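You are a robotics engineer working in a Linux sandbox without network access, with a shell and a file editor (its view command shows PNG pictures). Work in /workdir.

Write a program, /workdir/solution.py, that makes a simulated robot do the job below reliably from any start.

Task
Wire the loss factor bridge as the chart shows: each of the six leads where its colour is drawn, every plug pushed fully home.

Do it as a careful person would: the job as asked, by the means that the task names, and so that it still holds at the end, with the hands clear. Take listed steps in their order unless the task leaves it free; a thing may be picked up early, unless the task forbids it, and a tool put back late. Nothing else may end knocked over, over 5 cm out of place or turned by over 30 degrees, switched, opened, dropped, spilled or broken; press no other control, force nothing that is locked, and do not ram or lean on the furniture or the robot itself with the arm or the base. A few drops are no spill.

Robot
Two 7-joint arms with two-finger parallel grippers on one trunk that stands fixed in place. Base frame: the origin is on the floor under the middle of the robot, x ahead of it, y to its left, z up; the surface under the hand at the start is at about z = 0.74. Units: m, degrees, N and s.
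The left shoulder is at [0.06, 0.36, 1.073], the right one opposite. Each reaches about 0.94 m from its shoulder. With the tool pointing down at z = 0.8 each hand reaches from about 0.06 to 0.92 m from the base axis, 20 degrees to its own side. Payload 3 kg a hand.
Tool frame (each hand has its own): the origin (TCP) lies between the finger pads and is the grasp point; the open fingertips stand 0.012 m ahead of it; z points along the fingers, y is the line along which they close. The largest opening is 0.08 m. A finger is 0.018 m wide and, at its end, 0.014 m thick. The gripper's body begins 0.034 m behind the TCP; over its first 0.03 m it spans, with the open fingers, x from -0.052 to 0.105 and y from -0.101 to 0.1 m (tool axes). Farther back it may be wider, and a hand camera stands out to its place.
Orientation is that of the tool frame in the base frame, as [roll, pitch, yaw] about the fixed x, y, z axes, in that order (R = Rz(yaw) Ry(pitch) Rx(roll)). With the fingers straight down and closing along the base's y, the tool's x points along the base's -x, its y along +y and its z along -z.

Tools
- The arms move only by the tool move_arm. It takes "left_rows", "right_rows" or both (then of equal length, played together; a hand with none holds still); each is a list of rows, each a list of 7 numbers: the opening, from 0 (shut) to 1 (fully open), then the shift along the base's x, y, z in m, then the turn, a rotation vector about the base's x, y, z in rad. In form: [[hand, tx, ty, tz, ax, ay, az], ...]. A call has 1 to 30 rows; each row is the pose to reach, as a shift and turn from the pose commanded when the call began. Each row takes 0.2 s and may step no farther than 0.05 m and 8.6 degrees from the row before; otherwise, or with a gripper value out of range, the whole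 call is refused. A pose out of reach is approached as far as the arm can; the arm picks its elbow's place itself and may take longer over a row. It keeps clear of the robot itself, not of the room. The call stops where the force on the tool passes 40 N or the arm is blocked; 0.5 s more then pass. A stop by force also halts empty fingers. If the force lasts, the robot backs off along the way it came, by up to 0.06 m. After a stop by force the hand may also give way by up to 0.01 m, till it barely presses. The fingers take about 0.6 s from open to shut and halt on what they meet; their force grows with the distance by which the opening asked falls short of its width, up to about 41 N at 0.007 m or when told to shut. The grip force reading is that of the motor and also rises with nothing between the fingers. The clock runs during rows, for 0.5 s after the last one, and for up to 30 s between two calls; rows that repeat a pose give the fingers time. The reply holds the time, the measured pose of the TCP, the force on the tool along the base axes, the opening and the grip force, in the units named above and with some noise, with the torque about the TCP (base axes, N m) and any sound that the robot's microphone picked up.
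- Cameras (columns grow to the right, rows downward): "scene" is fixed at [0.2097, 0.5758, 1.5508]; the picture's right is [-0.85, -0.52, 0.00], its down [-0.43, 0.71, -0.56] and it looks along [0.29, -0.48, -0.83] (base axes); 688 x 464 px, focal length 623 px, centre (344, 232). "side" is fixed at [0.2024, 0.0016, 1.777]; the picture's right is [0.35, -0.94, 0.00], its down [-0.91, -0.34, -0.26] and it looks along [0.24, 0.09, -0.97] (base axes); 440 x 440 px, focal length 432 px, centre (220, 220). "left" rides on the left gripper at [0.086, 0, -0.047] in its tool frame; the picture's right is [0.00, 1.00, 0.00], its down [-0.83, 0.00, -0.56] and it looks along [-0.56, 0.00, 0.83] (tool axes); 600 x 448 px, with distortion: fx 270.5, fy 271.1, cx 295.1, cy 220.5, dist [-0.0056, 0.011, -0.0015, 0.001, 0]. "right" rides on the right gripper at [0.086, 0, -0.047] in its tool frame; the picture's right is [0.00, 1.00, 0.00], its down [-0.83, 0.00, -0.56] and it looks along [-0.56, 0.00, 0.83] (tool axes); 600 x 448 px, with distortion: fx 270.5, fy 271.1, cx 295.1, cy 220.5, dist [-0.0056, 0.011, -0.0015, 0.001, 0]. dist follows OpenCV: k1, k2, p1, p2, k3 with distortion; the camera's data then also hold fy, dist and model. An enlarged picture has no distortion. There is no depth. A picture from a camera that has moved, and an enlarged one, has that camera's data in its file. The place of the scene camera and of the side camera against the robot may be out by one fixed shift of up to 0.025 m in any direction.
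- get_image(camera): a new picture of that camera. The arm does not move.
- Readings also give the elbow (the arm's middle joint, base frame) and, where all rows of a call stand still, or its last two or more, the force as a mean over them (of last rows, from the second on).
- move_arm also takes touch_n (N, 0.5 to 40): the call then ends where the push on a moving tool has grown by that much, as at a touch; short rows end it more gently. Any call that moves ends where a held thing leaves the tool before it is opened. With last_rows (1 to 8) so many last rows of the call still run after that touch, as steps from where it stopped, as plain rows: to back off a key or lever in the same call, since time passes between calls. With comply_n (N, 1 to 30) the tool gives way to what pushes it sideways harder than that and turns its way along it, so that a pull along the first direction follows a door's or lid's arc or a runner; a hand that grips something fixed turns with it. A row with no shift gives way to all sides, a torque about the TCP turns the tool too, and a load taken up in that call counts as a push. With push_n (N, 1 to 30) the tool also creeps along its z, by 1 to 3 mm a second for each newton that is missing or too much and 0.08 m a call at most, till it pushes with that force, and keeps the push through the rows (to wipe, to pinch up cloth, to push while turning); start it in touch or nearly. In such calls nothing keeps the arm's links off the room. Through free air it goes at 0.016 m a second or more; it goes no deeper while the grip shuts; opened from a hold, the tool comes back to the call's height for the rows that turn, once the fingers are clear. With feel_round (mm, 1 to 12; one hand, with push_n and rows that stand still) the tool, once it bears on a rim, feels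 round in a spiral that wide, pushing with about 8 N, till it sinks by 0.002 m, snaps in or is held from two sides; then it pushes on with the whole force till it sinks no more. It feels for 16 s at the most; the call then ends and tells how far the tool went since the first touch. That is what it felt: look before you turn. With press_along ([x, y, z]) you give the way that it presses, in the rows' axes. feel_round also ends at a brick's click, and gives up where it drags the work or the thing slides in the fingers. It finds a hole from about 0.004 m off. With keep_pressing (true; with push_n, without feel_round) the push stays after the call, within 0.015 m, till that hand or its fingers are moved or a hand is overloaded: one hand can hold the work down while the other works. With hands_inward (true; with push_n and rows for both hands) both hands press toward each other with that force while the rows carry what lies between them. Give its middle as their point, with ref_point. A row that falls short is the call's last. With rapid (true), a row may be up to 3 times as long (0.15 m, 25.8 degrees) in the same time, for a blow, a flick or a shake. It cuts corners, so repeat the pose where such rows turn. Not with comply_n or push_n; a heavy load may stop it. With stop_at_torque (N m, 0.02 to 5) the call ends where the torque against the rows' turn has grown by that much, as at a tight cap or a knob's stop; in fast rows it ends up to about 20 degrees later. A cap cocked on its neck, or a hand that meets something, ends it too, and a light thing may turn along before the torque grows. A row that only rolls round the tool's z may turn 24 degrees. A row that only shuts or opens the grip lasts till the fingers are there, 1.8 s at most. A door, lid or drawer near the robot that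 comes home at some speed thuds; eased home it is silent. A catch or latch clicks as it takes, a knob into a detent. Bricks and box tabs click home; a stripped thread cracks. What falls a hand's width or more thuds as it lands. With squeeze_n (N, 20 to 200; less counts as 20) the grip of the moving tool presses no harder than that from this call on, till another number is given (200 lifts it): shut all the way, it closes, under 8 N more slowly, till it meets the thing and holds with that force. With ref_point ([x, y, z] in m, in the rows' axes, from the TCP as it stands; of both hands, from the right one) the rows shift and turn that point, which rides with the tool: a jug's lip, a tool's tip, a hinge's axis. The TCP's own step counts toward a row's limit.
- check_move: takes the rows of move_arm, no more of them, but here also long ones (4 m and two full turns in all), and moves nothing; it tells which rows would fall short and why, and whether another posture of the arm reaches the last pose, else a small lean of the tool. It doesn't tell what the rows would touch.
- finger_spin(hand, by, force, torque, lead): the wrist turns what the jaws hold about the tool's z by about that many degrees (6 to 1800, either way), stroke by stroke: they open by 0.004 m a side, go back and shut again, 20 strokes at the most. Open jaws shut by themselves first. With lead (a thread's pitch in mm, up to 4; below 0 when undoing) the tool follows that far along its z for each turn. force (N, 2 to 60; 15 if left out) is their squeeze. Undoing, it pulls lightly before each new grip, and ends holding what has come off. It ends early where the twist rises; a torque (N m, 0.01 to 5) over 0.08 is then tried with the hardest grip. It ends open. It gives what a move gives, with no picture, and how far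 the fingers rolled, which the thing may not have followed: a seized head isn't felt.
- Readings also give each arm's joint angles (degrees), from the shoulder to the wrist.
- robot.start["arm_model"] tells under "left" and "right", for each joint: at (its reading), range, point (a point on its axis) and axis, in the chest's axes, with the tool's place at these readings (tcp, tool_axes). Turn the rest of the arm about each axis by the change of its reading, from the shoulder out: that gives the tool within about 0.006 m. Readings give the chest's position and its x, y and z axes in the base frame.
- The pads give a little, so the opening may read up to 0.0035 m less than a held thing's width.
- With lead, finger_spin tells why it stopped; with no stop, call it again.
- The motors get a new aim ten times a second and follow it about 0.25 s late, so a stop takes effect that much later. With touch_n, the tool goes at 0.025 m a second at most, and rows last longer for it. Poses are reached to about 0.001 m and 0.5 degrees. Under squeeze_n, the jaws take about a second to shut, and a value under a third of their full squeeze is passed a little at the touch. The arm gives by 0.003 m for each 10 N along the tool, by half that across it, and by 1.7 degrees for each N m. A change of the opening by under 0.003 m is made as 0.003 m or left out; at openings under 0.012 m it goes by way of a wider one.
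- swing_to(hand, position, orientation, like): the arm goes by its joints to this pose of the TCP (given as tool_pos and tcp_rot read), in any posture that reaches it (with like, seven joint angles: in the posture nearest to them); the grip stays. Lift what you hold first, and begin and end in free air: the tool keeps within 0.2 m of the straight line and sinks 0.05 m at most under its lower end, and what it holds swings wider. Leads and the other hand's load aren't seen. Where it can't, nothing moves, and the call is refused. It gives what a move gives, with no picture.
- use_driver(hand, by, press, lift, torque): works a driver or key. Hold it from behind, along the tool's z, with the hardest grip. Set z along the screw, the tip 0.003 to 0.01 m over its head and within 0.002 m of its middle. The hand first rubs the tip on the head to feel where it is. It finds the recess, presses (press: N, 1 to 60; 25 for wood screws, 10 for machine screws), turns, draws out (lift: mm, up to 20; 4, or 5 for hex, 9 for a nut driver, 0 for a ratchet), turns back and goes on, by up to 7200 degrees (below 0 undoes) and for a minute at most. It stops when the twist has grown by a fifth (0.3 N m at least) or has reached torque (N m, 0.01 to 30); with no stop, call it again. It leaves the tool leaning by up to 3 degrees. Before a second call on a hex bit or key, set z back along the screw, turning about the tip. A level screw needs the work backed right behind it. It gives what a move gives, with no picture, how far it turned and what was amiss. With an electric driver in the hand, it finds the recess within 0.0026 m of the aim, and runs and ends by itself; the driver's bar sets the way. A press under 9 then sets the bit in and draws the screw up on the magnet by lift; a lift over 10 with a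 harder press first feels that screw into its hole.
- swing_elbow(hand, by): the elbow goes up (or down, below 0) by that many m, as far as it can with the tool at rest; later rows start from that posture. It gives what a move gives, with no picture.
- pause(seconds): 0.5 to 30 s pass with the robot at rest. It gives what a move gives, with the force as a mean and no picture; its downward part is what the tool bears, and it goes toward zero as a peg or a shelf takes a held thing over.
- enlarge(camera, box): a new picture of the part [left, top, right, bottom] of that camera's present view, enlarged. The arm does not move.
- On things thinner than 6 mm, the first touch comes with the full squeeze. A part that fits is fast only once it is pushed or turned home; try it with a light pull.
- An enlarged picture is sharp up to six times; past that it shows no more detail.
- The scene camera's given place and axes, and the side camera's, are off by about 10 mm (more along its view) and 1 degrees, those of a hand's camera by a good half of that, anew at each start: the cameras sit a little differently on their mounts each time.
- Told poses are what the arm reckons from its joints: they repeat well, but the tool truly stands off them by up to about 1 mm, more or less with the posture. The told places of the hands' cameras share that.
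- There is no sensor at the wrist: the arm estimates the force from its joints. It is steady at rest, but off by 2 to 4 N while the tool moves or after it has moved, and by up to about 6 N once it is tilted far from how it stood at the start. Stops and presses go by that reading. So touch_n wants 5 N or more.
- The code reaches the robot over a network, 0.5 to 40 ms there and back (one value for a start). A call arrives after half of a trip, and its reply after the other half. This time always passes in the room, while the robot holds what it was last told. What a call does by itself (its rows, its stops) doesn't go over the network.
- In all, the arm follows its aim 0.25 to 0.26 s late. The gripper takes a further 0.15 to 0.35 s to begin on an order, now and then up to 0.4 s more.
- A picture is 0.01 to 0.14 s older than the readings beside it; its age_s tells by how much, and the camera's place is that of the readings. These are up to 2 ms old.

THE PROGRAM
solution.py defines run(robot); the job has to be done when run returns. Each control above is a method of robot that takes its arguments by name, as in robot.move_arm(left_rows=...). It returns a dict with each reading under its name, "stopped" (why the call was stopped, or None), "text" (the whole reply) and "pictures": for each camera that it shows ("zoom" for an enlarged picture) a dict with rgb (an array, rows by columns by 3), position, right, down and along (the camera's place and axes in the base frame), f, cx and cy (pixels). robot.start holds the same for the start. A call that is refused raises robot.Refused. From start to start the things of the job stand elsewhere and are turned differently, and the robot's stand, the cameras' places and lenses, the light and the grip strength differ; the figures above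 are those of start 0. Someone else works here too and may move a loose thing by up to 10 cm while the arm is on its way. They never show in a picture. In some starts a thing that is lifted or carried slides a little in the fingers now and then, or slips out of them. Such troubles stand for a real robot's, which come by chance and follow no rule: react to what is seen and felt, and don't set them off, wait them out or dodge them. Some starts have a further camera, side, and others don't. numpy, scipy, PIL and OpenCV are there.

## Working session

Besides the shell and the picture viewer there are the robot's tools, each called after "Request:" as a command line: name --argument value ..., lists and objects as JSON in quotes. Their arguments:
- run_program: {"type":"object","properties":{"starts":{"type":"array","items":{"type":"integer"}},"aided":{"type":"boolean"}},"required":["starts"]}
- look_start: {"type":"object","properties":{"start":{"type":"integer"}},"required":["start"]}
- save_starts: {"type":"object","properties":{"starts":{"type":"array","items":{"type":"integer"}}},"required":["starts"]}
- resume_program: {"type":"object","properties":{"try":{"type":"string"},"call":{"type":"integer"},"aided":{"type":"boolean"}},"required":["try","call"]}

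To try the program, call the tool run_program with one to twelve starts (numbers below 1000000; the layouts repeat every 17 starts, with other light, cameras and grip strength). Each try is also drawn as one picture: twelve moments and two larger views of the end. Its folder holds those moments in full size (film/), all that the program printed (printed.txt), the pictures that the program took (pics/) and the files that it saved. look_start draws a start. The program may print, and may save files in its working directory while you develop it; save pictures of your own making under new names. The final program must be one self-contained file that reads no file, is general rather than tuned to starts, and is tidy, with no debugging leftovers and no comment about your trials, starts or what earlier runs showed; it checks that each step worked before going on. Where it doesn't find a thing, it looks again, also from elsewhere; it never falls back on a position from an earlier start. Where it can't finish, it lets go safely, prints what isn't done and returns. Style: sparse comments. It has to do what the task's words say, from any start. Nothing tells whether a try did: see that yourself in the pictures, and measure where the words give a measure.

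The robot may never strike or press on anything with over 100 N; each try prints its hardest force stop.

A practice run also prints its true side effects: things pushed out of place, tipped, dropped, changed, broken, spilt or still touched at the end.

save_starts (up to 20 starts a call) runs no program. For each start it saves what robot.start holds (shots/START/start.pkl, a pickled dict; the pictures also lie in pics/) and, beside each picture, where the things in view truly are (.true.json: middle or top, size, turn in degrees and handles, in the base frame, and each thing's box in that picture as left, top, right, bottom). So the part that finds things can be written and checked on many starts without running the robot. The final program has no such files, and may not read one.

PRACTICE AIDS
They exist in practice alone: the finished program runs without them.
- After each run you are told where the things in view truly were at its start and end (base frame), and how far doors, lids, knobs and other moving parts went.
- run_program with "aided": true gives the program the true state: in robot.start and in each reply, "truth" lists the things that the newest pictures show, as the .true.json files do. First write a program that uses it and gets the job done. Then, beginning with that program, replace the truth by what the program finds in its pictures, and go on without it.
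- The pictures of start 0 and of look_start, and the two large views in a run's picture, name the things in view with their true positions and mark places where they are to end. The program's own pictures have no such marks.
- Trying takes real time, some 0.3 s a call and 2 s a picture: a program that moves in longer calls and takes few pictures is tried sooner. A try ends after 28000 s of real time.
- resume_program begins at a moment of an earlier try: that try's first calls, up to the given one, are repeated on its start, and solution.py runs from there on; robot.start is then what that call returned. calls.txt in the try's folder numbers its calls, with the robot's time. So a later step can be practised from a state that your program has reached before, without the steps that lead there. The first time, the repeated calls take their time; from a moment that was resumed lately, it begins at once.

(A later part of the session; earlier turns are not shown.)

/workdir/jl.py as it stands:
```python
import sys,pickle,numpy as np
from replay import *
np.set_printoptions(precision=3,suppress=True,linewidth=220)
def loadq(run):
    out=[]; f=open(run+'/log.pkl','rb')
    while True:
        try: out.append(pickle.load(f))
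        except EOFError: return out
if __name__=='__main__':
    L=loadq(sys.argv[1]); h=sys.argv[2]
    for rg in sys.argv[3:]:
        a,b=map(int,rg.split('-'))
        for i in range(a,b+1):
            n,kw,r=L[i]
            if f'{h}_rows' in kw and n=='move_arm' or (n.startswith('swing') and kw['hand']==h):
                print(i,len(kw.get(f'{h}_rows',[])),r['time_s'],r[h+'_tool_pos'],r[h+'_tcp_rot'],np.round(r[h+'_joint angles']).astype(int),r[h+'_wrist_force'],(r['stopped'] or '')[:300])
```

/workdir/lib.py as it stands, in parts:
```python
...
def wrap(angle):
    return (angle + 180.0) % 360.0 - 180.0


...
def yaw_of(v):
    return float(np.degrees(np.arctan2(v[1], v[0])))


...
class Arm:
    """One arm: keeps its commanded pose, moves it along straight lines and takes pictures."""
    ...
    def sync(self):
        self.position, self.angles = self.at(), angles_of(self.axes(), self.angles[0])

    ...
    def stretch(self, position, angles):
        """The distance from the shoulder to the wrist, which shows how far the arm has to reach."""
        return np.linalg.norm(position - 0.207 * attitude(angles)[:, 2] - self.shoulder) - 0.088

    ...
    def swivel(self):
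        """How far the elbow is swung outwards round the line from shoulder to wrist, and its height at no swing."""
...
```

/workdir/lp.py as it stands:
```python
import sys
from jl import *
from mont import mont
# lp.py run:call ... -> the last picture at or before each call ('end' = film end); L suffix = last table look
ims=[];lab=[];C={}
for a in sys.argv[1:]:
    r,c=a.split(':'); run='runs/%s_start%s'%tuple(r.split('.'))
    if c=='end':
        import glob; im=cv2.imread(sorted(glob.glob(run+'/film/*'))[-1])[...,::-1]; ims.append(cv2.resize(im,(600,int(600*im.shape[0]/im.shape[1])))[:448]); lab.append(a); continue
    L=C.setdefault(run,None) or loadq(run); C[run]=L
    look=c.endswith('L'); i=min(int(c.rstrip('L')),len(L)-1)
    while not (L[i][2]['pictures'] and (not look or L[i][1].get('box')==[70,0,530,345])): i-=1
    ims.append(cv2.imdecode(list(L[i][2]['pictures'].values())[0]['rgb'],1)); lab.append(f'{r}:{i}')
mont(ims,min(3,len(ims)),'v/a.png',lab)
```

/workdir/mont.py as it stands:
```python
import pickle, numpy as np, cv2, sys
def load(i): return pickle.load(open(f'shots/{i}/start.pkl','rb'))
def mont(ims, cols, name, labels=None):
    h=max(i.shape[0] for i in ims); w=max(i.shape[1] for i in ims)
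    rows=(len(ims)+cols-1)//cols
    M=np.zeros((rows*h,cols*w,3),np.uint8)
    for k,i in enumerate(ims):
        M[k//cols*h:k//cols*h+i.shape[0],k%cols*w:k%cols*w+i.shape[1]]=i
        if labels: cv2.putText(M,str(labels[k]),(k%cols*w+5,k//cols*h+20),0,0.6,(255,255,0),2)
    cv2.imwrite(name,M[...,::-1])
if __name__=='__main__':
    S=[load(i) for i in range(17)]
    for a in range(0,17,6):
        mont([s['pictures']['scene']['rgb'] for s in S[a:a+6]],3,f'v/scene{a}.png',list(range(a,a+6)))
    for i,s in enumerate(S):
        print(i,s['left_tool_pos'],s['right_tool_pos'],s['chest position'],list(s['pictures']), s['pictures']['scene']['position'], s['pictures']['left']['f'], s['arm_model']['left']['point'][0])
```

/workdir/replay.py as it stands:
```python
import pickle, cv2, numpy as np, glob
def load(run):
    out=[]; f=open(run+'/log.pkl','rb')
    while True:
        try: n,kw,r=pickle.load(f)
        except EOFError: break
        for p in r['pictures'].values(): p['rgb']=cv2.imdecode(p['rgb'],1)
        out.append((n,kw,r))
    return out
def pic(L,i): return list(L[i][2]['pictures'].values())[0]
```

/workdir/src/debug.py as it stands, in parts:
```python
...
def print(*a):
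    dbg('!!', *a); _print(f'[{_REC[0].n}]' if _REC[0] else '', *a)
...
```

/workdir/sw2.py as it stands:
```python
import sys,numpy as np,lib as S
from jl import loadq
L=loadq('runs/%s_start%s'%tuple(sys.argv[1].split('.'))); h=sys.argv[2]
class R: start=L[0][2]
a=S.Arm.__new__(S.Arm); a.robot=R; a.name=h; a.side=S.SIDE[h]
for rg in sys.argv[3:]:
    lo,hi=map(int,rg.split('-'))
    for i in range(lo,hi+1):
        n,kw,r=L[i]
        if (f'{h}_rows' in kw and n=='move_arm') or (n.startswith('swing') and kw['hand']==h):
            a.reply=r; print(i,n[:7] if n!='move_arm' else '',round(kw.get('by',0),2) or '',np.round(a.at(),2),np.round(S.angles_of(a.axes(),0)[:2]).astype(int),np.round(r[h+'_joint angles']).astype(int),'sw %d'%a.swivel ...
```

Request:
run_program --starts '[10,15,1,2,3,8,11,16]'

```text
start 10: the program ran to its end; ended at 1138 s after 882 calls; force stops 0; side effects: none; picture: runs/014_start10/film.png
truly, at the start (base frame, m): yellow test lead middle [0.38, 0.196, 0.743]; yellow test plug middle [0.504, 0.268, 0.748], turned -73.0 degrees; yellow test plug middle [0.522, 0.204, 0.748], turned -72.0 degrees; red test lead middle [0.486, 0.215, 0.744]; red test plug middle [0.628, 0.215, 0.748], turned -104.0 degrees; red test plug middle [0.614, 0.15, 0.748], turned -104.0 degrees; black test lead middle [0.351, -0.026, 0.743]; black test plug middle [0.468, 0.032, 0.75], turned 126.0 degrees; black test plug middle [0.492, -0.021, 0.748], turned 86.0 degrees; green test lead middle [0.504, 0.064, 0.743]; green test plug middle [0.638, 0.015, 0.748], turned -123.0 degrees; green test plug middle [0.602, -0.04, 0.748], turned -123.0 degrees; red test lead middle [0.425, -0.149, 0.743]; red test plug middle [0.568, -0.158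, 0.748], turned -106.0 degrees; red test plug middle [0.549, -0.221, 0.748], turned -106.0 degrees; blue test lead middle [0.52, -0.39, 0.743]
truly, at the end (base frame, m): yellow test lead middle [0.527, -0.209, 0.757]; yellow test plug middle [0.66, -0.143, 0.78], turned -91.0 degrees; yellow test plug middle [0.66, -0.27, 0.78], turned -90.0 degrees; red test lead middle [0.526, 0.228, 0.756]; red test plug middle [0.66, 0.302, 0.78], turned -90.0 degrees; red test plug middle [0.66, 0.147, 0.78], turned -90.0 degrees; black test lead middle [0.558, 0.102, 0.762]; black test plug middle [0.66, 0.218, 0.78], turned 91.0 degrees; black test plug middle [0.661, -0.017, 0.78], turned 90.0 degrees; green test lead middle [0.528, -0.023, 0.755]; green test plug middle [0.661, 0.059, 0.78], turned -90.0 degrees; green test plug middle [0.661, -0.101, 0.78], turned -90.0 degrees; red test lead middle [0.552, -0.058, 0.761]; red test plug middle [0.66, 0.103, 0.78], turned -89.0 degrees; red test plug middle [0.661, -0.224, 0.78], turned -91.0 degrees; blue test lead middle [0.551, 0.097, 0.762]
[657] the yellow plug slipped out of the left hand
[788] the yellow plug does not sit well in the fingers
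[882] All six leads are wired.

start 15: the program ran to its end; ended at 1048 s after 820 calls; force stops 0; side effects: none; picture: runs/014_start15/film.png
truly, at the start (base frame, m): yellow test lead middle [0.285, 0.208, 0.74]; yellow test plug middle [0.424, 0.237, 0.748], turned -92.0 degrees; yellow test plug middle [0.423, 0.171, 0.748], turned -92.0 degrees; red test lead middle [0.441, 0.174, 0.743]; red test plug middle [0.575, 0.226, 0.748], turned -82.0 degrees; red test plug middle [0.584, 0.16, 0.748], turned -82.0 degrees; black test lead middle [0.318, -0.012, 0.743]; black test plug middle [0.46, -0.032, 0.748], turned -111.0 degrees; black test plug middle [0.436, -0.094, 0.748], turned -111.0 degrees; green test lead middle [0.426, -0.104, 0.743]; green test plug middle [0.553, -0.038, 0.748], turned -76.0 degrees; green test plug middle [0.569, -0.102, 0.748], turned -76.0 degrees; red test lead middle [0.415, -0.199, 0.743]; red test plug middle [0.556, -0.173, 0.748], turned -92.0 degrees; red test plug middle [0.553, -0.239, 0.748], turned -92.0 degrees; blue test lead middle [0.39, -0.337, 0.743]
truly, at the end (base frame, m): yellow test lead middle [0.474, -0.258, 0.758]; yellow test plug middle [0.61, -0.193, 0.78], turned -91.0 degrees; yellow test plug middle [0.61, -0.32, 0.78], turned -90.0 degrees; red test lead middle [0.476, 0.176, 0.756]; red test plug middle [0.61, 0.252, 0.78], turned -90.0 degrees; red test plug middle [0.61, 0.097, 0.78], turned -90.0 degrees; black test lead middle [0.484, 0.05, 0.757]; black test plug middle [0.61, 0.168, 0.78], turned -90.0 degrees; black test plug middle [0.609, -0.067, 0.78], turned -90.0 degrees; green test lead middle [0.48, -0.062, 0.754]; green test plug middle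 [0.611, 0.009, 0.78], turned -90.0 degrees; green test plug middle [0.611, -0.151, 0.78], turned -91.0 degrees; red test lead middle [0.503, -0.11, 0.76]; red test plug middle [0.61, 0.053, 0.78], turned -89.0 degrees; red test plug middle [0.61, -0.274, 0.78], turned -91.0 degrees; blue test lead middle [0.501, 0.047, 0.761]
[820] All six leads are wired.

start 1: the program ran to its end; ended at 1046 s after 814 calls; force stops 0; side effects: none; picture: runs/014_start1/film.png
truly, at the start (base frame, m): yellow test lead middle [0.529, 0.282, 0.743]; yellow test plug middle [0.672, 0.275, 0.748], turned -106.0 degrees; yellow test plug middle [0.653, 0.212, 0.748], turned -106.0 degrees; red test lead middle [0.497, 0.034, 0.743]; red test plug middle [0.617, 0.116, 0.748], turned -67.0 degrees; red test plug middle [0.638, 0.054, 0.748], turned -70.0 degrees; black test lead middle [0.448, -0.048, 0.744]; black test plug middle [0.591, -0.018, 0.748], turned -82.0 degrees; black test plug middle [0.584, -0.072, 0.748], turned -90.0 degrees; green test lead middle [0.52, -0.069, 0.743]; green test plug middle [0.661, -0.044, 0.748], turned -93.0 degrees; green test plug middle [0.658, -0.11, 0.748], turned -93.0 degrees; red test lead middle [0.532, -0.249, 0.743]; red test plug middle [0.67, -0.209, 0.748], turned -87.0 degrees; red test plug middle [0.673, -0.275, 0.748], turned -87.0 degrees; blue test lead middle [0.506, -0.439, 0.743]
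truly, at the end (base frame, m): yellow test lead middle [0.575, -0.307, 0.758]; yellow test plug middle [0.711, -0.243, 0.78], turned -91.0 degrees; yellow test plug middle [0.709, -0.37, 0.78], turned -90.0 degrees; red test lead middle [0.577, 0.127, 0.756]; red test plug middle [0.711, 0.202, 0.78], turned -90.0 degrees; red test plug middle [0.71, 0.047, 0.78], turned -90.0 degrees; black test lead middle [0.585, -0.006, 0.757]; black test plug middle [0.711, 0.118, 0.78], turned -90.0 degrees; black test plug middle [0.711, -0.117, 0.78], turned -90.0 degrees; green test lead middle [0.577, -0.122, 0.754]; green test plug middle [0.71, -0.041, 0.78], turned -90.0 degrees; green test plug middle [0.709, -0.201, 0.78], turned -90.0 degrees; red test lead middle [0.602, -0.159, 0.761]; red test plug middle [0.71, 0.003, 0.78], turned -89.0 degrees; red test plug middle [0.71, -0.324, 0.78], turned -91.0 degrees; blue test lead middle [0.6, -0.003, 0.761]
[583] the yellow plug slipped out of the left hand
[814] All six leads are wired.

start 2: the program ran to its end; ended at 1172 s after 901 calls; force stops 0; side effects: none; picture: runs/014_start2/film.png
truly, at the start (base frame, m): yellow test lead middle [0.324, 0.406, 0.743]; yellow test plug middle [0.467, 0.402, 0.748], turned -105.0 degrees; yellow test plug middle [0.45, 0.339, 0.748], turned -104.0 degrees; red test lead middle [0.447, 0.29, 0.743]; red test plug middle [0.584, 0.333, 0.748], turned -86.0 degrees; red test plug middle [0.589, 0.267, 0.748], turned -86.0 degrees; black test lead middle [0.402, 0.107, 0.743]; black test plug middle [0.522, 0.191, 0.748], turned -71.0 degrees; black test plug middle [0.54, 0.125, 0.748], turned -65.0 degrees; green test lead middle [0.432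, 0.077, 0.744]; green test plug middle [0.576, 0.082, 0.748], turned -101.0 degrees; green test plug middle [0.562, 0.016, 0.748], turned -104.0 degrees; red test lead middle [0.365, -0.162, 0.743]; red test plug middle [0.489, -0.091, 0.748], turned -73.0 degrees; red test plug middle [0.508, -0.154, 0.748], turned -73.0 degrees; blue test lead middle [0.332, -0.261, 0.743]
truly, at the end (base frame, m): yellow test lead middle [0.475, -0.158, 0.757]; yellow test plug middle [0.61, -0.094, 0.78], turned -89.0 degrees; yellow test plug middle [0.61, -0.22, 0.78], turned -90.0 degrees; red test lead middle [0.478, 0.272, 0.755]; red test plug middle [0.611, 0.352, 0.78], turned -90.0 degrees; red test plug middle [0.61, 0.197, 0.779], turned -90.0 degrees; black test lead middle [0.485, 0.148, 0.755]; black test plug middle [0.611, 0.268, 0.78], turned -90.0 degrees; black test plug middle [0.609, 0.033, 0.78], turned -90.0 degrees; green test lead middle [0.477, 0.028, 0.755]; green test plug middle [0.61, 0.109, 0.78], turned -90.0 degrees; green test plug middle [0.61, -0.051, 0.78], turned -90.0 degrees; red test lead middle [0.503, -0.008, 0.761]; red test plug middle [0.611, 0.153, 0.78], turned -89.0 degrees; red test plug middle [0.611, -0.174, 0.78], turned -91.0 degrees; blue test lead middle [0.501, 0.147, 0.761]
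[109] the left arm did not get through: out of reach
[566] the blue plug slipped out of the right hand
[901] All six leads are wired.

start 3: the program ran to its end; ended at 1153 s after 867 calls; force stops 0; side effects: none; picture: runs/014_start3/film.png
truly, at the start (base frame, m): yellow test lead middle [0.435, 0.385, 0.743]; yellow test plug middle [0.575, 0.415, 0.748], turned -91.0 degrees; yellow test plug middle [0.573, 0.349, 0.748], turned -91.0 degrees; red test lead middle [0.358, 0.298, 0.743]; red test plug middle [0.497, 0.262, 0.748], turned -118.0 degrees; red test plug middle [0.466, 0.204, 0.748], turned -118.0 degrees; black test lead middle [0.429, 0.118, 0.744]; black test plug middle [0.569, 0.155, 0.748], turned -87.0 degrees; black test plug middle [0.569, 0.093, 0.748], turned -89.0 degrees; green test lead middle [0.402, 0.049, 0.744]; green test plug middle [0.541, 0.033, 0.748], turned -107.0 degrees; green test plug middle [0.527, -0.025, 0.748], turned -107.0 degrees; red test lead middle [0.439, -0.092, 0.743]; red test plug middle [0.581, -0.111, 0.748], turned -111.0 degrees; red test plug middle [0.558, -0.173, 0.748], turned -111.0 degrees; blue test lead middle [0.35, -0.281, 0.743]
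truly, at the end (base frame, m): yellow test lead middle [0.475, -0.155, 0.757]; yellow test plug middle [0.61, -0.093, 0.78], turned -90.0 degrees; yellow test plug middle [0.61, -0.22, 0.78], turned -90.0 degrees; red test lead middle [0.478, 0.269, 0.755]; red test plug middle [0.611, 0.352, 0.78], turned -90.0 degrees; red test plug middle [0.61, 0.197, 0.779], turned -90.0 degrees; black test lead middle [0.485, 0.149, 0.755]; black test plug middle [0.61, 0.268, 0.78], turned -90.0 degrees; black test plug middle [0.61, 0.033, 0.78], turned -90.0 degrees; green test lead middle [0.483, 0.04, 0.756]; green test plug middle [0.61, 0.109, 0.78], turned -90.0 degrees; green test plug middle [0.61, -0.051, 0.78], turned -90.0 degrees; red test lead middle [0.503, -0.008, 0.76]; red test plug middle [0.611, 0.153, 0.78], turned -89.0 degrees; red test plug middle [0.61, -0.174, 0.78], turned -90.0 degrees; blue test lead middle [0.5, 0.148, 0.761]
[867] All six leads are wired.

start 8: the program ran to its end; ended at 1043 s after 821 calls; force stops 0; side effects: none; picture: runs/014_start8/film.png
truly, at the start (base frame, m): yellow test lead middle [0.467, 0.498, 0.743]; yellow test plug middle [0.608, 0.476, 0.748], turned -112.0 degrees; yellow test plug middle [0.583, 0.415, 0.748], turned -112.0 degrees; red test lead middle [0.487, 0.354, 0.743]; red test plug middle [0.63, 0.349, 0.748], turned -105.0 degrees; red test plug middle [0.613, 0.286, 0.748], turned -105.0 degrees; black test lead middle [0.467, 0.205, 0.743]; black test plug middle [0.609, 0.225, 0.748], turned -95.0 degrees; black test plug middle [0.603, 0.159, 0.748], turned -95.0 degrees; green test lead middle [0.483, 0.092, 0.743]; green test plug middle [0.626, 0.094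, 0.748], turned -102.0 degrees; green test plug middle [0.613, 0.03, 0.748], turned -102.0 degrees; red test lead middle [0.527, -0.074, 0.743]; red test plug middle [0.669, -0.058, 0.748], turned -97.0 degrees; red test plug middle [0.662, -0.124, 0.748], turned -97.0 degrees; blue test lead middle [0.592, -0.281, 0.743]
truly, at the end (base frame, m): yellow test lead middle [0.575, -0.11, 0.758]; yellow test plug middle [0.71, -0.044, 0.78], turned -88.0 degrees; yellow test plug middle [0.71, -0.17, 0.78], turned -90.0 degrees; red test lead middle [0.576, 0.326, 0.756]; red test plug middle [0.71, 0.402, 0.78], turned -90.0 degrees; red test plug middle [0.71, 0.247, 0.78], turned -90.0 degrees; black test lead middle [0.584, 0.199, 0.756]; black test plug middle [0.71, 0.318, 0.78], turned -90.0 degrees; black test plug middle [0.709, 0.083, 0.78], turned -90.0 degrees; green test lead middle [0.578, 0.077, 0.756]; green test plug middle [0.71, 0.159, 0.78], turned -90.0 degrees; green test plug middle [0.711, -0.001, 0.78], turned -90.0 degrees; red test lead middle [0.602, 0.041, 0.761]; red test plug middle [0.711, 0.203, 0.78], turned -89.0 degrees; red test plug middle [0.71, -0.124, 0.78], turned -90.0 degrees; blue test lead middle [0.6, 0.197, 0.762]
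[821] All six leads are wired.

start 11: the program ran to its end; ended at 1166 s after 892 calls; force stops 0; side effects: none; picture: runs/014_start11/film.png
truly, at the start (base frame, m): yellow test lead middle [0.373, 0.375, 0.744]; yellow test plug middle [0.513, 0.408, 0.748], turned -90.0 degrees; yellow test plug middle [0.512, 0.341, 0.748], turned -90.0 degrees; red test lead middle [0.433, 0.315, 0.743]; red test plug middle [0.573, 0.285, 0.748], turned -115.0 degrees; red test plug middle [0.545, 0.225, 0.748], turned -115.0 degrees; black test lead middle [0.318, 0.038, 0.743]; black test plug middle [0.458, 0.065, 0.748], turned -92.0 degrees; black test plug middle [0.456, -0.001, 0.748], turned -92.0 degrees; green test lead middle [0.423, -0.035, 0.744]; green test plug middle [0.558, 0.009, 0.748], turned -86.0 degrees; green test plug middle [0.563, -0.057, 0.748], turned -86.0 degrees; red test lead middle [0.427, -0.164, 0.743]; red test plug middle [0.566, -0.128, 0.748], turned -89.0 degrees; red test plug middle [0.567, -0.194, 0.748], turned -89.0 degrees; blue test lead middle [0.391, -0.264, 0.743]
truly, at the end (base frame, m): yellow test lead middle [0.476, -0.152, 0.757]; yellow test plug middle [0.61, -0.093, 0.781], turned -90.0 degrees; yellow test plug middle [0.611, -0.22, 0.78], turned -90.0 degrees; red test lead middle [0.477, 0.268, 0.755]; red test plug middle [0.609, 0.352, 0.78], turned -90.0 degrees; red test plug middle [0.61, 0.197, 0.779], turned -90.0 degrees; black test lead middle [0.484, 0.15, 0.756]; black test plug middle [0.61, 0.268, 0.78], turned -90.0 degrees; black test plug middle [0.609, 0.033, 0.78], turned -90.0 degrees; green test lead middle [0.479, 0.041, 0.755]; green test plug middle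 [0.611, 0.109, 0.78], turned -90.0 degrees; green test plug middle [0.611, -0.051, 0.78], turned -90.0 degrees; red test lead middle [0.502, -0.01, 0.76]; red test plug middle [0.61, 0.153, 0.78], turned -89.0 degrees; red test plug middle [0.61, -0.174, 0.78], turned -91.0 degrees; blue test lead middle [0.501, 0.148, 0.762]
[752] socket 10 is empty
[892] All six leads are wired.

start 16: the program ran to its end; ended at 1153 s after 892 calls; force stops 0; side effects: none; picture: runs/014_start16/film.png
truly, at the start (base frame, m): yellow test lead middle [0.482, 0.314, 0.743]; yellow test plug middle [0.596, 0.403, 0.748], turned -64.0 degrees; yellow test plug middle [0.62, 0.342, 0.748], turned -64.0 degrees; red test lead middle [0.365, 0.231, 0.744]; red test plug middle [0.507, 0.255, 0.748], turned -95.0 degrees; red test plug middle [0.5, 0.184, 0.748], turned -95.0 degrees; black test lead middle [0.392, 0.116, 0.743]; black test plug middle [0.534, 0.1, 0.748], turned -110.0 degrees; black test plug middle [0.511, 0.038, 0.748], turned -110.0 degrees; green test lead middle [0.389, -0.035, 0.743]; green test plug middle [0.532, -0.026, 0.748], turned -100.0 degrees; green test plug middle [0.521, -0.091, 0.748], turned -100.0 degrees; red test lead middle [0.438, -0.249, 0.744]; red test plug middle [0.555, -0.166, 0.748], turned -68.0 degrees; red test plug middle [0.58, -0.228, 0.748], turned -68.0 degrees; blue test lead middle [0.474, -0.322, 0.744]
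truly, at the end (base frame, m): yellow test lead middle [0.475, -0.208, 0.766]; yellow test plug middle [0.611, -0.27, 0.78], turned 90.0 degrees; yellow test plug middle [0.61, -0.143, 0.78], turned 90.0 degrees; red test lead middle [0.477, 0.226, 0.756]; red test plug middle [0.611, 0.302, 0.78], turned -90.0 degrees; red test plug middle [0.61, 0.147, 0.78], turned -90.0 degrees; black test lead middle [0.485, 0.101, 0.756]; black test plug middle [0.609, 0.218, 0.78], turned -90.0 degrees; black test plug middle [0.611, -0.017, 0.78], turned -90.0 degrees; green test lead middle [0.477, -0.021, 0.755]; green test plug middle [0.61, 0.059, 0.78], turned -90.0 degrees; green test plug middle [0.61, -0.101, 0.78], turned -90.0 degrees; red test lead middle [0.504, -0.061, 0.765]; red test plug middle [0.611, 0.103, 0.78], turned -89.0 degrees; red test plug middle [0.61, -0.224, 0.78], turned -90.0 degrees; blue test lead middle [0.503, 0.11, 0.76]
[892] All six leads are wired.
```

```bash
cd /workdir && python sm.py 014 | cut -c1-900; for s in 11 2; do grep -A16 -m1 -E "PLUG red .*-> 0 " runs/014_start$s/dbg.txt | grep -E "push|seated|stage1|held" | cut -c1-130; grep -E "seated 0" runs/014_start$s/dbg.txt; done
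```

```text
014_start1 65:S9l(-5,36,-15°>-14,42) 86:S11l(-7,30,-10°>-14,34) 108:P0l 145:P3l 179:P2l 227:P6r 265:P5r 302:P4r 340:S8r(-7,-3,-10°>-18,-3) <0/35/-7 c7t> 366:P8r 409:P10r 452:S1r(-10,-29,15°>-13,-6) 479:P7r 530:P1l 576:S11l(-14,34,5°>-26,3) [583! the yellow plug slipped out of the left hand] 608:S11l(-14,34,10°>-26,3) 655:S9l(-19,34,45°>-14,8) 690:P11r 734:P9r(70°) N=12 [814! All six leads are wired.] real 1741 sim 1045.8
014_start10 63:S9l(-17,25,15°>-14,42) sx3 102:T11l(-13,21,-20°>-19,18) <0/22/0 c3> <gap2.3> 115:<lost posture left> 124:P5l 163:P0l sx3 216:P3l 257:P2l 310:P8r s 374:P6r(-125°) 413:P4r 469:P10r 514:S1r(-6,-30,30°>-12,-4) 542:P7r 595:P1l 650:S11l(-15,24,40°>-22,-14) 655:<LIFT> [657! the yellow plug slipped out of the left hand] 683:S11l(-14,24,35°>-26,-10) 688:<LIFT> 731:P11r 772:P9r [788! the yellow plug does not sit well in the fingers] 802:P9r N=12 [882! All six leads are wired.] real 1876 sim 1138.2
014_start11 64:S9l(-11,34,0°>-12,42) 87:S11l(-11,28,0°>-10,36) 109:P0l 143:P3l 179:P2l 219:P5l 267:P6l(-65°) 325:P4l 374:P10r 411:P8r 469:S1r(-10,-32,-10°>-26,-6) 497:P7r 547:P1l(70°) 594:S11l(-10,36,5°>-14,9) 627:S9l(-12,41,50°>-10,14) 663:P11r 712:P9l(75°) <gap13.7> [752! socket 10 is empty] sx4 786:P9r 792:T9r(-3,-16,4°>-20,-16) <gap2.6> 812:P9r N=12 [892! All six leads are wired.] real 1870 sim 1166.0
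014_start15 68:S9l(-20,27,0°>-10,42) 95:<cannot come over > 101:S11l(-20,21,-45°>-10,34) 117:<lost posture left> 125:P0l 165:P3l 202:P2l 250:P5r 312:P6r(-95°) 351:P4r 387:P10r 429:T8r(-6,-7,5°>-12,-4) <0/22/0 c5> 435:P8r 481:S1r(-9,-31,-15°>-26,2) 512:P7r 566:P1l(65°) 612:S11l(-10,35,0°>-26,4) 647:S9l(-16,35,40°>-13,9) 682:P11r 740:P9r(70°) N=12 [820! All six leads are wired.] real 1684 sim 1047.6
014_start16 63:S9l(-3,39,25°>-10,42) 85:P0l 120:P3l 155:P2l 191:P5l 230:P6l 279:P8r 315:P4r 375:P10r [416! cannot shift 1] 427:S7r(-8,-38,-80°>-14,9) 432:<LIFT> 484:P1l 566:P7r(-170°) 630:S9l(-9,43,30°>-22,-12) 635:<LIFT> sx6 715:P11r sx6 807:P9r(85°) N=12 [892! All six leads are wired.] real 1926 sim 1153.1
014_start2 65:S9l(-16,34,-15°>-12,42) sx3 100:S11l(-18,27,-15°>-10,36) [109! the left arm did not get through: out of reach] 128:S7r(-15,-34,5°>-10,-39) 150:S1r(-16,-28,10°>-12,-32) 168:<lost posture left> sx3 189:P0l 236:P8r 282:P6l 322:P3l 357:P5l 394:P2l 449:P4l 513:P10r 557:S1r(-12,-32,0°>-13,-6) [566! the blue plug slipped out of the right hand] 581:S1r(-15,-19,30°>-12,-6) 609:P7r 659:P1l 705:S11l(-10,32,0°>-13,9) 738:S9l(-12,41,50°>-10,14) 773:P11r 821:P9l(70°) N=12 [901! All six leads are wired.] real 1795 sim 1172.3
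014_start3 64:S9l(-5,35,0°>-12,42) 86:S11l(-5,28,0°>-10,36) 108:P0l 148:P3l 185:P2l 224:P5l 274:P8r 320:T6l(-5,2,-15°>-14,-2) <0/22/0 c6> 327:T6l(-5,2,-15°>-10,9) <0/22/0 c6> <gap1.5> 340:<lost posture left> 349:P6l 407:P4l 474:P10r 532:S1r(-14,-30,10°>-26,2) 579:P7r 627:P1l(70°) 672:S11l(-10,36,5°>-14,9) 706:S9l(-12,41,50°>-10,14) 742:P11r 790:P9l(70°) N=12 [867! All six leads are wired.] real 1838 sim 1152.8
014_start8 62:S9l(-12,36,-25°>-14,42) 83:S11l(-14,30,-20°>-14,34) 106:P0l 140:P3l 180:P2l 218:P5l 253:P6l <0/35/0 c5t> 259:S6l(-12,4,-25°>-16,2) <0/35/0 c5t> 281:P6l 320:P8l 358:P4l 421:P10r 476:S1r(0,-36,0°>-13,-6) 506:P7r 552:P1l 598:S11l(-14,34,0°>-26,3) 633:S9l(-20,34,45°>-13,9) 668:P11r 717:P9l(65°) N=12 [821! All six leads are wired.] real 1679 sim 1042.6
[123]    held: along 0.6 across -0.3 up -0.2 yaw -0.0 pitch 0.5 agree 1.00 1.00
[126]    stage1 [ 6.  -0.3  0.5] [-4.3  1.4  1.6]
[127]       push 8.5 mm 3.6 N [ 8.5 -0.3  0.8] [-4.6  0.5 -0.5] None
[128]       push 11.2 mm 6.0 N [11.2 -0.3  0.9] [-7.   0.2  2. ] None
[129]       push 12.8 mm 7.1 N [12.8 -0.4  0.7] [-8.1  0.2  1.1] snap
[135]    seated 0 [-0.9 -0.6 -0.3] agree 0.99
[135]    seated 0 [-0.9 -0.6 -0.3] agree 0.99
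[853]    seated 0 [-0.8 -0.9 -0.4] agree 1.00
[203]    held: along 0.0 across 0.2 up -0.9 yaw 0.3 pitch 0.2 agree 1.00 1.00
[206]    stage1 [ 5.8 -0.4 -0.1] [-4.7 -2.4  0.8]
[207]       push 8.4 mm 4.0 N [ 8.4 -0.2 -0.1] [-4.9 -2.8  1.4] None
[208]       push 10.3 mm 9.2 N [10.3 -0.3 -0. ] [-10.1  -1.2   2.9] None
[209]       push 10.7 mm 10.2 N [10.7 -0.3  0.1] [-11.1  -1.3   2.4] None
[210]       push 12.5 mm 9.6 N [12.5 -0.3 -0.1] [-10.5  -0.7   1.9] None
[211]       push 14.3 mm 10.8 N [14.3 -0.3 -0.2] [-11.7  -1.7   2.8] snap
[216]    seated 0 [ 0.5 -0.4  0.4] agree 1.00
[216]    seated 0 [ 0.5 -0.4  0.4] agree 1.00
[860]    seated 0 [ 0.9 -0.2  0.2] agree 1.00
```

```bash
cd /workdir && awk -F'[][]' '$2>=712 && $2<=812' runs/014_start11/dbg.txt | cut -c1-150 | grep -v "^.*plan\|search" | head -50; python lp.py 014.11:718 014.11:735 014.11:748 014.11:752 014.11:787 014.11:793
```

```text
[712] PLUG yellow [-0.122  0.13 ] 75 -> 9 left
[713]    fit [0.505 0.195 0.755] yaw 76.9 pitch -10.0 agree 0.65 1.00 score 1.62
[713]    grip ('RearGrip', 0, 35, 0, -0.002, 0.0045, False, 0.52) 3.49
[716]    gap 0.0137 25.6 [0. 0. 0.] [ 2.4 -0.6 -0.7]
[727]    hole 2 [-0.7 -0.4 -0.4]
[728]    held: along 0.3 across -0.1 up 1.7 yaw -0.1 pitch -11.2 agree 0.92 0.98
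[730]    pre [-3.4 -0.2  0. ] [-0.5  2.  -0.5] [0.3728, 0.3161, 1.155]
[731]     move_arm stopped: stopped in row 6 (left hand): the force on the tool changed by as much as was asked; the commanded pose now lies on the ro
[731]    stage1 [ 0.2 -0.8 -0.5] [-0.6 -0.2 -0.4]
[732]       push 2.9 mm -1.6 N [2.9 0.9 0.3] [ 1.1  1.8 -1.1] None
[733]       push 5.8 mm 0.2 N [5.8 0.3 0.6] [-0.7  0.2 -0.1] None
[734]       push 9.4 mm 0.6 N [9.4 0.3 0.3] [-1.1  1.6  0.6] None
[735]       push 10.2 mm 1.0 N [10.2  0.6  0.5] [-1.5  1.2 -0.6] None
[736]       push 12.3 mm 1.9 N [12.3  0.1 -0.5] [-2.4  1.4 -0.7] None
[737]       push 13.4 mm 1.3 N [13.4  0.7  0.1] [-1.8  1.4 -0.8] None
[738]       push 15.4 mm 0.7 N [15.4  0.  -0.2] [-1.2  1.2 -2.3] None
[739]       push 16.5 mm 0.3 N [16.5  0.5  0.1] [-0.8  1.7 -1.5] None
[740]       push 18.1 mm 0.0 N [18.1  0.6  0. ] [-0.5  1.8 -1.2] None
[741]       push 19.2 mm 0.0 N [19.2 -0.1 -0.1] [-0.5  0.3 -0.8] None
[742]       push 20.0 mm 2.1 N [20.   0.2 -0.1] [-2.6 -0.4 -1. ] None
[743]       push 20.0 mm 4.6 N [20.   0.2 -0.1] [-5.1 -0.5 -1.1] None
[744]       push 20.0 mm 9.8 N [20.   0.2 -0.1] [-10.3   2.3  -0.7] None
[745]       push 20.0 mm 13.9 N [20.   0.2  0. ] [-14.4   5.6   0.5] None
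[746]       push 20.0 mm 17.2 N [20.   0.2  0. ] [-17.7   5.8   0.4] None
[747]       push 20.0 mm 20.9 N [20.   0.2  0. ] [-21.4   8.5   1.1] None
[752]    seated 9 [-2.4  0.2  0. ] agree 0.27
[752] !! socket 10 is empty
[786] PLUG yellow [-0.032 -0.162] 5 -> 9 right
[787]    fit [ 0.598 -0.095  0.75 ] yaw 3.6 pitch -5.0 agree 0.98 1.00 score 1.53
[787]    grip None 1.1
[789] no direct grip for 9 None
[792] PULL 9 yellow [-0.03  -0.162] 4 -> [-0.205 -0.165] right
[793]    grip ('Tow', 0, 22, 0, 0, 0, False, 2.72) 2.73
[796]    gap 0.0026 25.8 [-0.    -0.     0.001] [-2.5  1.5  0.3]
[801]    towed 0.0026 [ 0.6  0.2 -0.1]
[812] PLUG yellow [-0.211 -0.124] 55 -> 9 right
```

View /workdir/v/a.png

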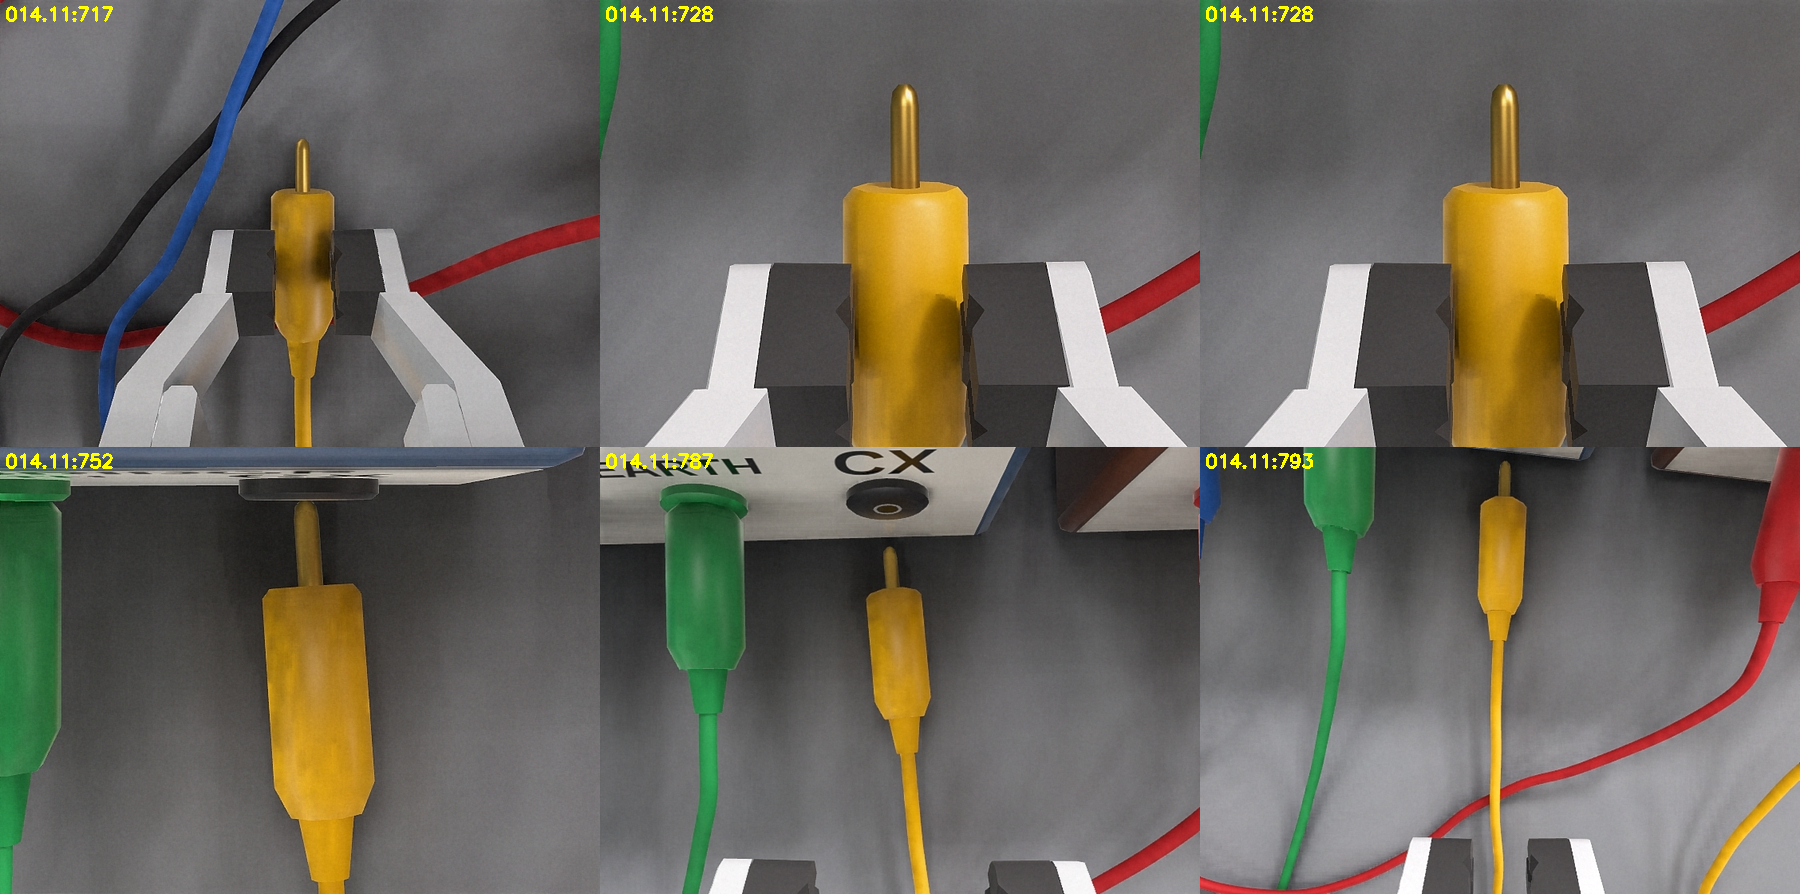

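```bash
cd /workdir && python - <<'E'
from jl import *
L=loadq('runs/014_start11')
for i in range(728,736):
    n,kw,r=L[i]
    if n=='move_arm': print(i,r['left_tool_pos'],r['left_tcp_rot'],r['left_finger_gap'],r['left_grasp_force'],r['left_wrist_force'],r.get('heard'),(r['stopped'] or '')[:90])
E
grep -h "stage1" runs/014_*/dbg.txt | sed -E 's/.*stage1 \[ *([-0-9.]+).*/\1/' | sort -n | awk '{a[int($1)]++} END{for(k in a) print k,a[k]}' | sort -n | tr '\n' ';'; echo; grep -h "held:" runs/014_*/dbg.txt | awk '{print $12}' | sort -n | tr '\n' ' '; echo; grep -h "gap 0" runs/014_*/dbg.txt | awk '{print $3}' | sort -n | uniq -c | tr '\n' ';' | tr -s ' '
```

```text
729 [0.5868, -0.0917, 0.7908] [179.9, -45.3, 0.4] 0.0137 26.1 [-0.8, -1.0, -2.2] None 
730 [0.5892, -0.092, 0.7907] [179.9, -45.3, 0.4] 0.0137 26.6 [-0.5, 2.0, -0.5] None 
731 [0.5928, -0.0926, 0.7902] [179.9, -44.9, 0.4] 0.0 20.1 [-0.6, -0.2, -0.4] None stopped in row 6 (left hand): the force on the tool changed by as much as was asked; the c
732 [0.5955, -0.0909, 0.791] [-179.9, -45.4, 0.2] 0.0 20.5 [1.1, 1.8, -1.1] None 
733 [0.5984, -0.0915, 0.7913] [-179.8, -45.4, 0.2] 0.0 20.4 [-0.7, 0.2, -0.1] None 
734 [0.602, -0.0915, 0.791] [-179.8, -45.4, 0.2] 0.0 20.4 [-1.1, 1.6, 0.6] None 
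735 [0.6028, -0.0912, 0.7912] [-179.8, -45.4, 0.2] 0.0 20.7 [-1.5, 1.2, -0.6] None 
0 3;1 7;2 2;4 12;5 45;6 29;7 1;
-12.3 -12.2 -11.9 -11.2 -8.4 -4.0 -3.1 -2.8 -2.8 -2.3 -2.1 -1.4 -0.7 -0.6 -0.6 -0.5 -0.4 -0.4 -0.4 -0.4 -0.3 -0.3 -0.2 -0.2 -0.2 -0.2 -0.1 -0.1 -0.1 -0.1 -0.1 -0.1 -0.1 -0.0 -0.0 0.0 0.0 0.0 0.1 0.1 0.1 0.1 0.1 0.1 0.1 0.2 0.2 0.2 0.2 0.2 0.2 0.2 0.2 0.3 0.3 0.3 0.3 0.3 0.3 0.3 0.3 0.3 0.3 0.3 0.3 0.3 0.3 0.3 0.3 0.3 0.4 0.4 0.4 0.5 0.5 0.5 0.5 0.5 0.5 0.5 0.5 0.6 0.6 0.7 0.8 0.9 0.9 1.0 1.3 1.7 1.9 2.4 2.5 3.1 3.1 3.3 3.7 4.8 7.7 10.4 
 1 0.0015; 1 0.0023; 1 0.0026; 1 0.0137; 1 0.0143; 3 0.0144; 1 0.0145; 24 0.0146; 4 0.0147; 64 0.0148; 19 0.0149; 24 0.015; 1 0.0154;
```

```bash
cd /workdir && python sw2.py 014.2 left 100-112 | cut -c1-120; echo; python sw2.py 014.15 left 90-117 | cut -c1-120
```

```text
102   [0.44 0.34 0.78] [-15  22] [ -29   26   30  165   11  -29 -210] sw 14
103   [0.44 0.34 0.76] [-15  22] [ -19   30   19  163    4  -33 -203] sw 11
104   [0.44 0.34 0.76] [-15  22] [ -19   30   19  163    4  -33 -203] sw 11
106 swing_e -0.11 [0.44 0.34 0.76] [-15  22] [ -19   30   19  163    4  -33 -203] sw 11
107   [0.45 0.34 0.76] [-15  22] [ -20   28   19  163    3  -31 -203] sw 10
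108 swing_e -0.11 [0.45 0.34 0.76] [-15  22] [ -20   29   19  163    3  -31 -203] sw 10
109   [0.43 0.35 0.77] [-15  22] [ -17   26   14  167   -3  -33 -198] sw 7
110 swing_e -0.11 [0.43 0.35 0.77] [-15  22] [ -17   26   14  167   -3  -33 -198] sw 7
111   [0.43 0.35 0.77] [-15  22] [ -17   25   14  167   -4  -32 -197] sw 6
112 swing_e -0.11 [0.43 0.35 0.77] [-15  22] [ -17   25   14  167   -4  -32 -197] sw 6

91   [0.4  0.19 0.93] [-23  18] [ -94   43  108  163  -76   38 -125] sw 40
92 swing_e -0.06 [0.4  0.19 0.93] [-23  18] [ -94   43  108  163  -76   38 -124] sw 40
93   [0.41 0.21 0.88] [-45  20] [ -88   14   94  165  -53    2 -168] sw 14
94 swing_e -0.13 [0.41 0.21 0.88] [-45  20] [ -88   14   94  165  -53    2 -168] sw 14
95   [0.4  0.21 0.83] [-45  31] [ -31   19   44  173   -9  -32 -209] sw 14
96 swing_e -0.11 [0.4  0.21 0.83] [-45  31] [ -31   19   44  172   -9  -32 -208] sw 14
97   [0.45 0.21 0.88] [-45  31] [ -47   10   51  164  -43  -19 -179] sw 7
98 swing_e -0.13 [0.45 0.21 0.88] [-45  31] [  50   13  -49  158  -70  -32 -148] sw -9
99   [0.41 0.21 0.88] [-45  20] [  55    9  -50  148 -116  -21  -98] sw -7
100   [0.39 0.21 0.82] [-45  22] [  49   19  -40  165  -54  -30 -159] sw -12
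103   [0.42 0.18 0.78] [-46  22] [  45   29  -31  156  -49  -33 -158] sw -16
104   [0.42 0.18 0.76] [-46  22] [  36   32  -20  156  -38  -33 -169] sw -11
105   [0.42 0.18 0.76] [-46  22] [  35   31  -20  156  -39  -32 -168] sw -11
107   [0.42 0.18 0.79] [-46  22] [  34   24  -20  159  -42  -28 -167] sw -8
108   [0.42 0.18 0.82] [-47  22] [  28   15  -17  160  -52  -21 -161] sw -4
109   [0.46 0.24 0.82] [-23  22] [  30   15  -24  160  -38  -20 -157] sw -6
110   [0.5  0.31 0.83] [ 0 22] [  32   17  -30  157  -26  -15 -149] sw -8
111   [0.52 0.31 0.82] [ 0 22] [  29   19  -28  154  -27  -14 -148] sw -8
112   [0.52 0.31 0.77] [ 0 22] [  29   30  -26  151  -26  -23 -146] sw -13
113   [0.52 0.31 0.76] [ 0 22] [  29   34  -26  150  -25  -25 -145] sw -15
114   [0.52 0.31 0.76] [ 0 22] [  29   34  -26  150  -25  -25 -145] sw -15
115   [0.52 0.31 0.82] [ 0 22] [  30   20  -28  154  -28  -16 -146] sw -9
116   [0.52 0.31 0.82] [ 0 22] [  29   20  -28  154  -28  -16 -146] sw -9
117   [0.52 0.31 0.88] [ 0 10] [ -11    4   16  151   -7   15 -168] sw 1
```

```bash
cd /workdir && cat > t33.py <<'E'
import sys,glob,numpy as np,lib as S
from jl import loadq
out=[]
for run in sorted(glob.glob(f'runs/{sys.argv[1]}_start*')):
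    L=loadq(run)
    class R: start=L[0][2]
    for i,(n,kw,r) in enumerate(L):
        if n=='check_move':
            h=list(kw)[0].split('_')[0]; a=S.Arm(R,h)
            j=i-1
            while h+'_elbow' not in L[j][2]: j-=1
            a.reply=L[j][2]; a.sync()
            out.append((a.stretch(a.position,a.angles),a.swivel()[0],S.wrap(a.angles[0]-S.yaw_of(a.position-a.shoulder))*a.side,a.angles[1],run.split('start')[1],i))
for o in sorted(out):
    if o[0]<0.26 or o[1]<30: print('%.3f sw %3d relyaw %4d tilt %2d  %s:%d'%o)
E
python t33.py '01[34]' | column -c 200
```

```text
bash: column: command not found
Exception ignored on flushing sys.stdout:
BrokenPipeError: [Errno 32] Broken pipe
```

```bash
cd /workdir && python t33.py '01[34]' | paste - - - 
```

```text
0.184 sw  -6 relyaw   19 tilt 34  15:92	0.184 sw  57 relyaw    7 tilt 35  2:128	0.189 sw  56 relyaw  -23 tilt 35  2:65
0.190 sw  32 relyaw   21 tilt 22  15:68	0.190 sw  -5 relyaw   20 tilt 21  15:68	0.191 sw  50 relyaw    8 tilt 34  6:107
0.194 sw  11 relyaw  -13 tilt 21  2:100	0.196 sw  57 relyaw   11 tilt 35  2:150	0.204 sw  -4 relyaw   49 tilt 35  12:713
0.205 sw  51 relyaw    7 tilt 35  3:532	0.211 sw  64 relyaw  -21 tilt 34  3:148	0.212 sw  54 relyaw    2 tilt 35  11:87
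0.213 sw  61 relyaw  -13 tilt 34  3:108	0.213 sw -12 relyaw  -20 tilt 21  15:101	0.215 sw -10 relyaw   -4 tilt 22  10:123
0.215 sw  60 relyaw   -6 tilt 21  10:102	0.216 sw  -5 relyaw   54 tilt 35  12:676	0.216 sw  64 relyaw   -7 tilt 34  11:64
0.216 sw  58 relyaw   -5 tilt 21  3:327	0.218 sw  53 relyaw    3 tilt 35  16:85	0.221 sw  56 relyaw  -13 tilt 35  9:498
0.223 sw  61 relyaw   -2 tilt 35  2:705	0.226 sw  53 relyaw   29 tilt 34  10:731	0.229 sw  51 relyaw   13 tilt 35  6:762
0.230 sw  60 relyaw   -3 tilt 35  11:594	0.231 sw  53 relyaw   50 tilt 34  15:512	0.231 sw  56 relyaw   -3 tilt 35  3:672
0.232 sw  59 relyaw   15 tilt 34  2:557	0.234 sw  58 relyaw    6 tilt 34  15:612	0.234 sw  53 relyaw   42 tilt 35  5:694
0.235 sw  51 relyaw   41 tilt 34  7:676	0.235 sw  56 relyaw  -16 tilt 35  11:812	0.236 sw  53 relyaw   -7 tilt 34  5:92
0.237 sw  53 relyaw   47 tilt 34  15:522	0.237 sw  57 relyaw   23 tilt 35  6:514	0.237 sw  64 relyaw   -6 tilt 34  5:654
0.238 sw  56 relyaw    4 tilt 34  7:636	0.238 sw  50 relyaw    7 tilt 34  16:120	0.238 sw  66 relyaw    0 tilt 34  10:802
0.239 sw  43 relyaw   29 tilt 34  10:63	0.240 sw  46 relyaw   51 tilt 35  15:647	0.241 sw  66 relyaw    0 tilt 34  2:581
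0.243 sw  65 relyaw   19 tilt 35  15:481	0.246 sw  60 relyaw   19 tilt 34  15:489	0.248 sw  55 relyaw   34 tilt 34  10:64
0.249 sw  54 relyaw  -20 tilt 21  6:663	0.254 sw  56 relyaw   30 tilt 34  12:342	0.254 sw  59 relyaw  -16 tilt 35  5:70
0.255 sw  58 relyaw    8 tilt 34  6:559	0.257 sw  55 relyaw   41 tilt 34  12:501	0.257 sw  54 relyaw   21 tilt 34  16:630
0.257 sw  47 relyaw   25 tilt 34  6:345	0.258 sw  56 relyaw  -15 tilt 35  4:781	0.258 sw  63 relyaw   35 tilt 22  12:643
0.258 sw  63 relyaw    0 tilt  9  6:84	0.260 sw  58 relyaw  -49 tilt 34  12:466	0.260 sw  55 relyaw   38 tilt 35  2:738
```

```bash
cd /workdir && python lp.py 014.10:728L 014.16:412L 014.16:482L 014.16:562L 014.16:625L 014.16:712L && python - <<'E'
import cv2
im=cv2.imread('/workdir/v/a.png'); cv2.imwrite('/workdir/v/a.png',cv2.resize(im,None,fx=0.8,fy=0.8,interpolation=cv2.INTER_AREA))
E
grep -E "search" runs/014_start16/dbg.txt | sed -n '1p;7p' | cut -c1-220; grep -E "search" runs/014_start2/dbg.txt | sed -n '1p;4p' | cut -c1-220;  grep -E "search" runs/014_start10/dbg.txt | sed -n '1p;4p' | cut -c1-220
```

```text
[670] search 0 [('yellow', [-0.23, 0.01], 1.64), ('yellow', [-0.22, -0.13], 1.6), ('yellow', [-0.01, 0.33], 1.58)]
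[764] search 0 [('yellow', [-0.24, 0.0], 1.63), ('yellow', [-0.01, 0.33], 1.58)]
[83] search 0 [('black', [-0.1, 0.13], 1.34), ('black', [-0.09, 0.06], 1.02)]
[173] search 0 [('black', [-0.1, 0.12], 1.35), ('black', [-0.09, 0.06], 1.02)]
[86] search 0 [('black', [-0.21, 0.01], 0.96), ('black', [-0.19, -0.04], 1.38)]
[200] search 0 [('black', [-0.19, -0.04], 1.39), ('black', [-0.21, 0.01], 0.84)]
```

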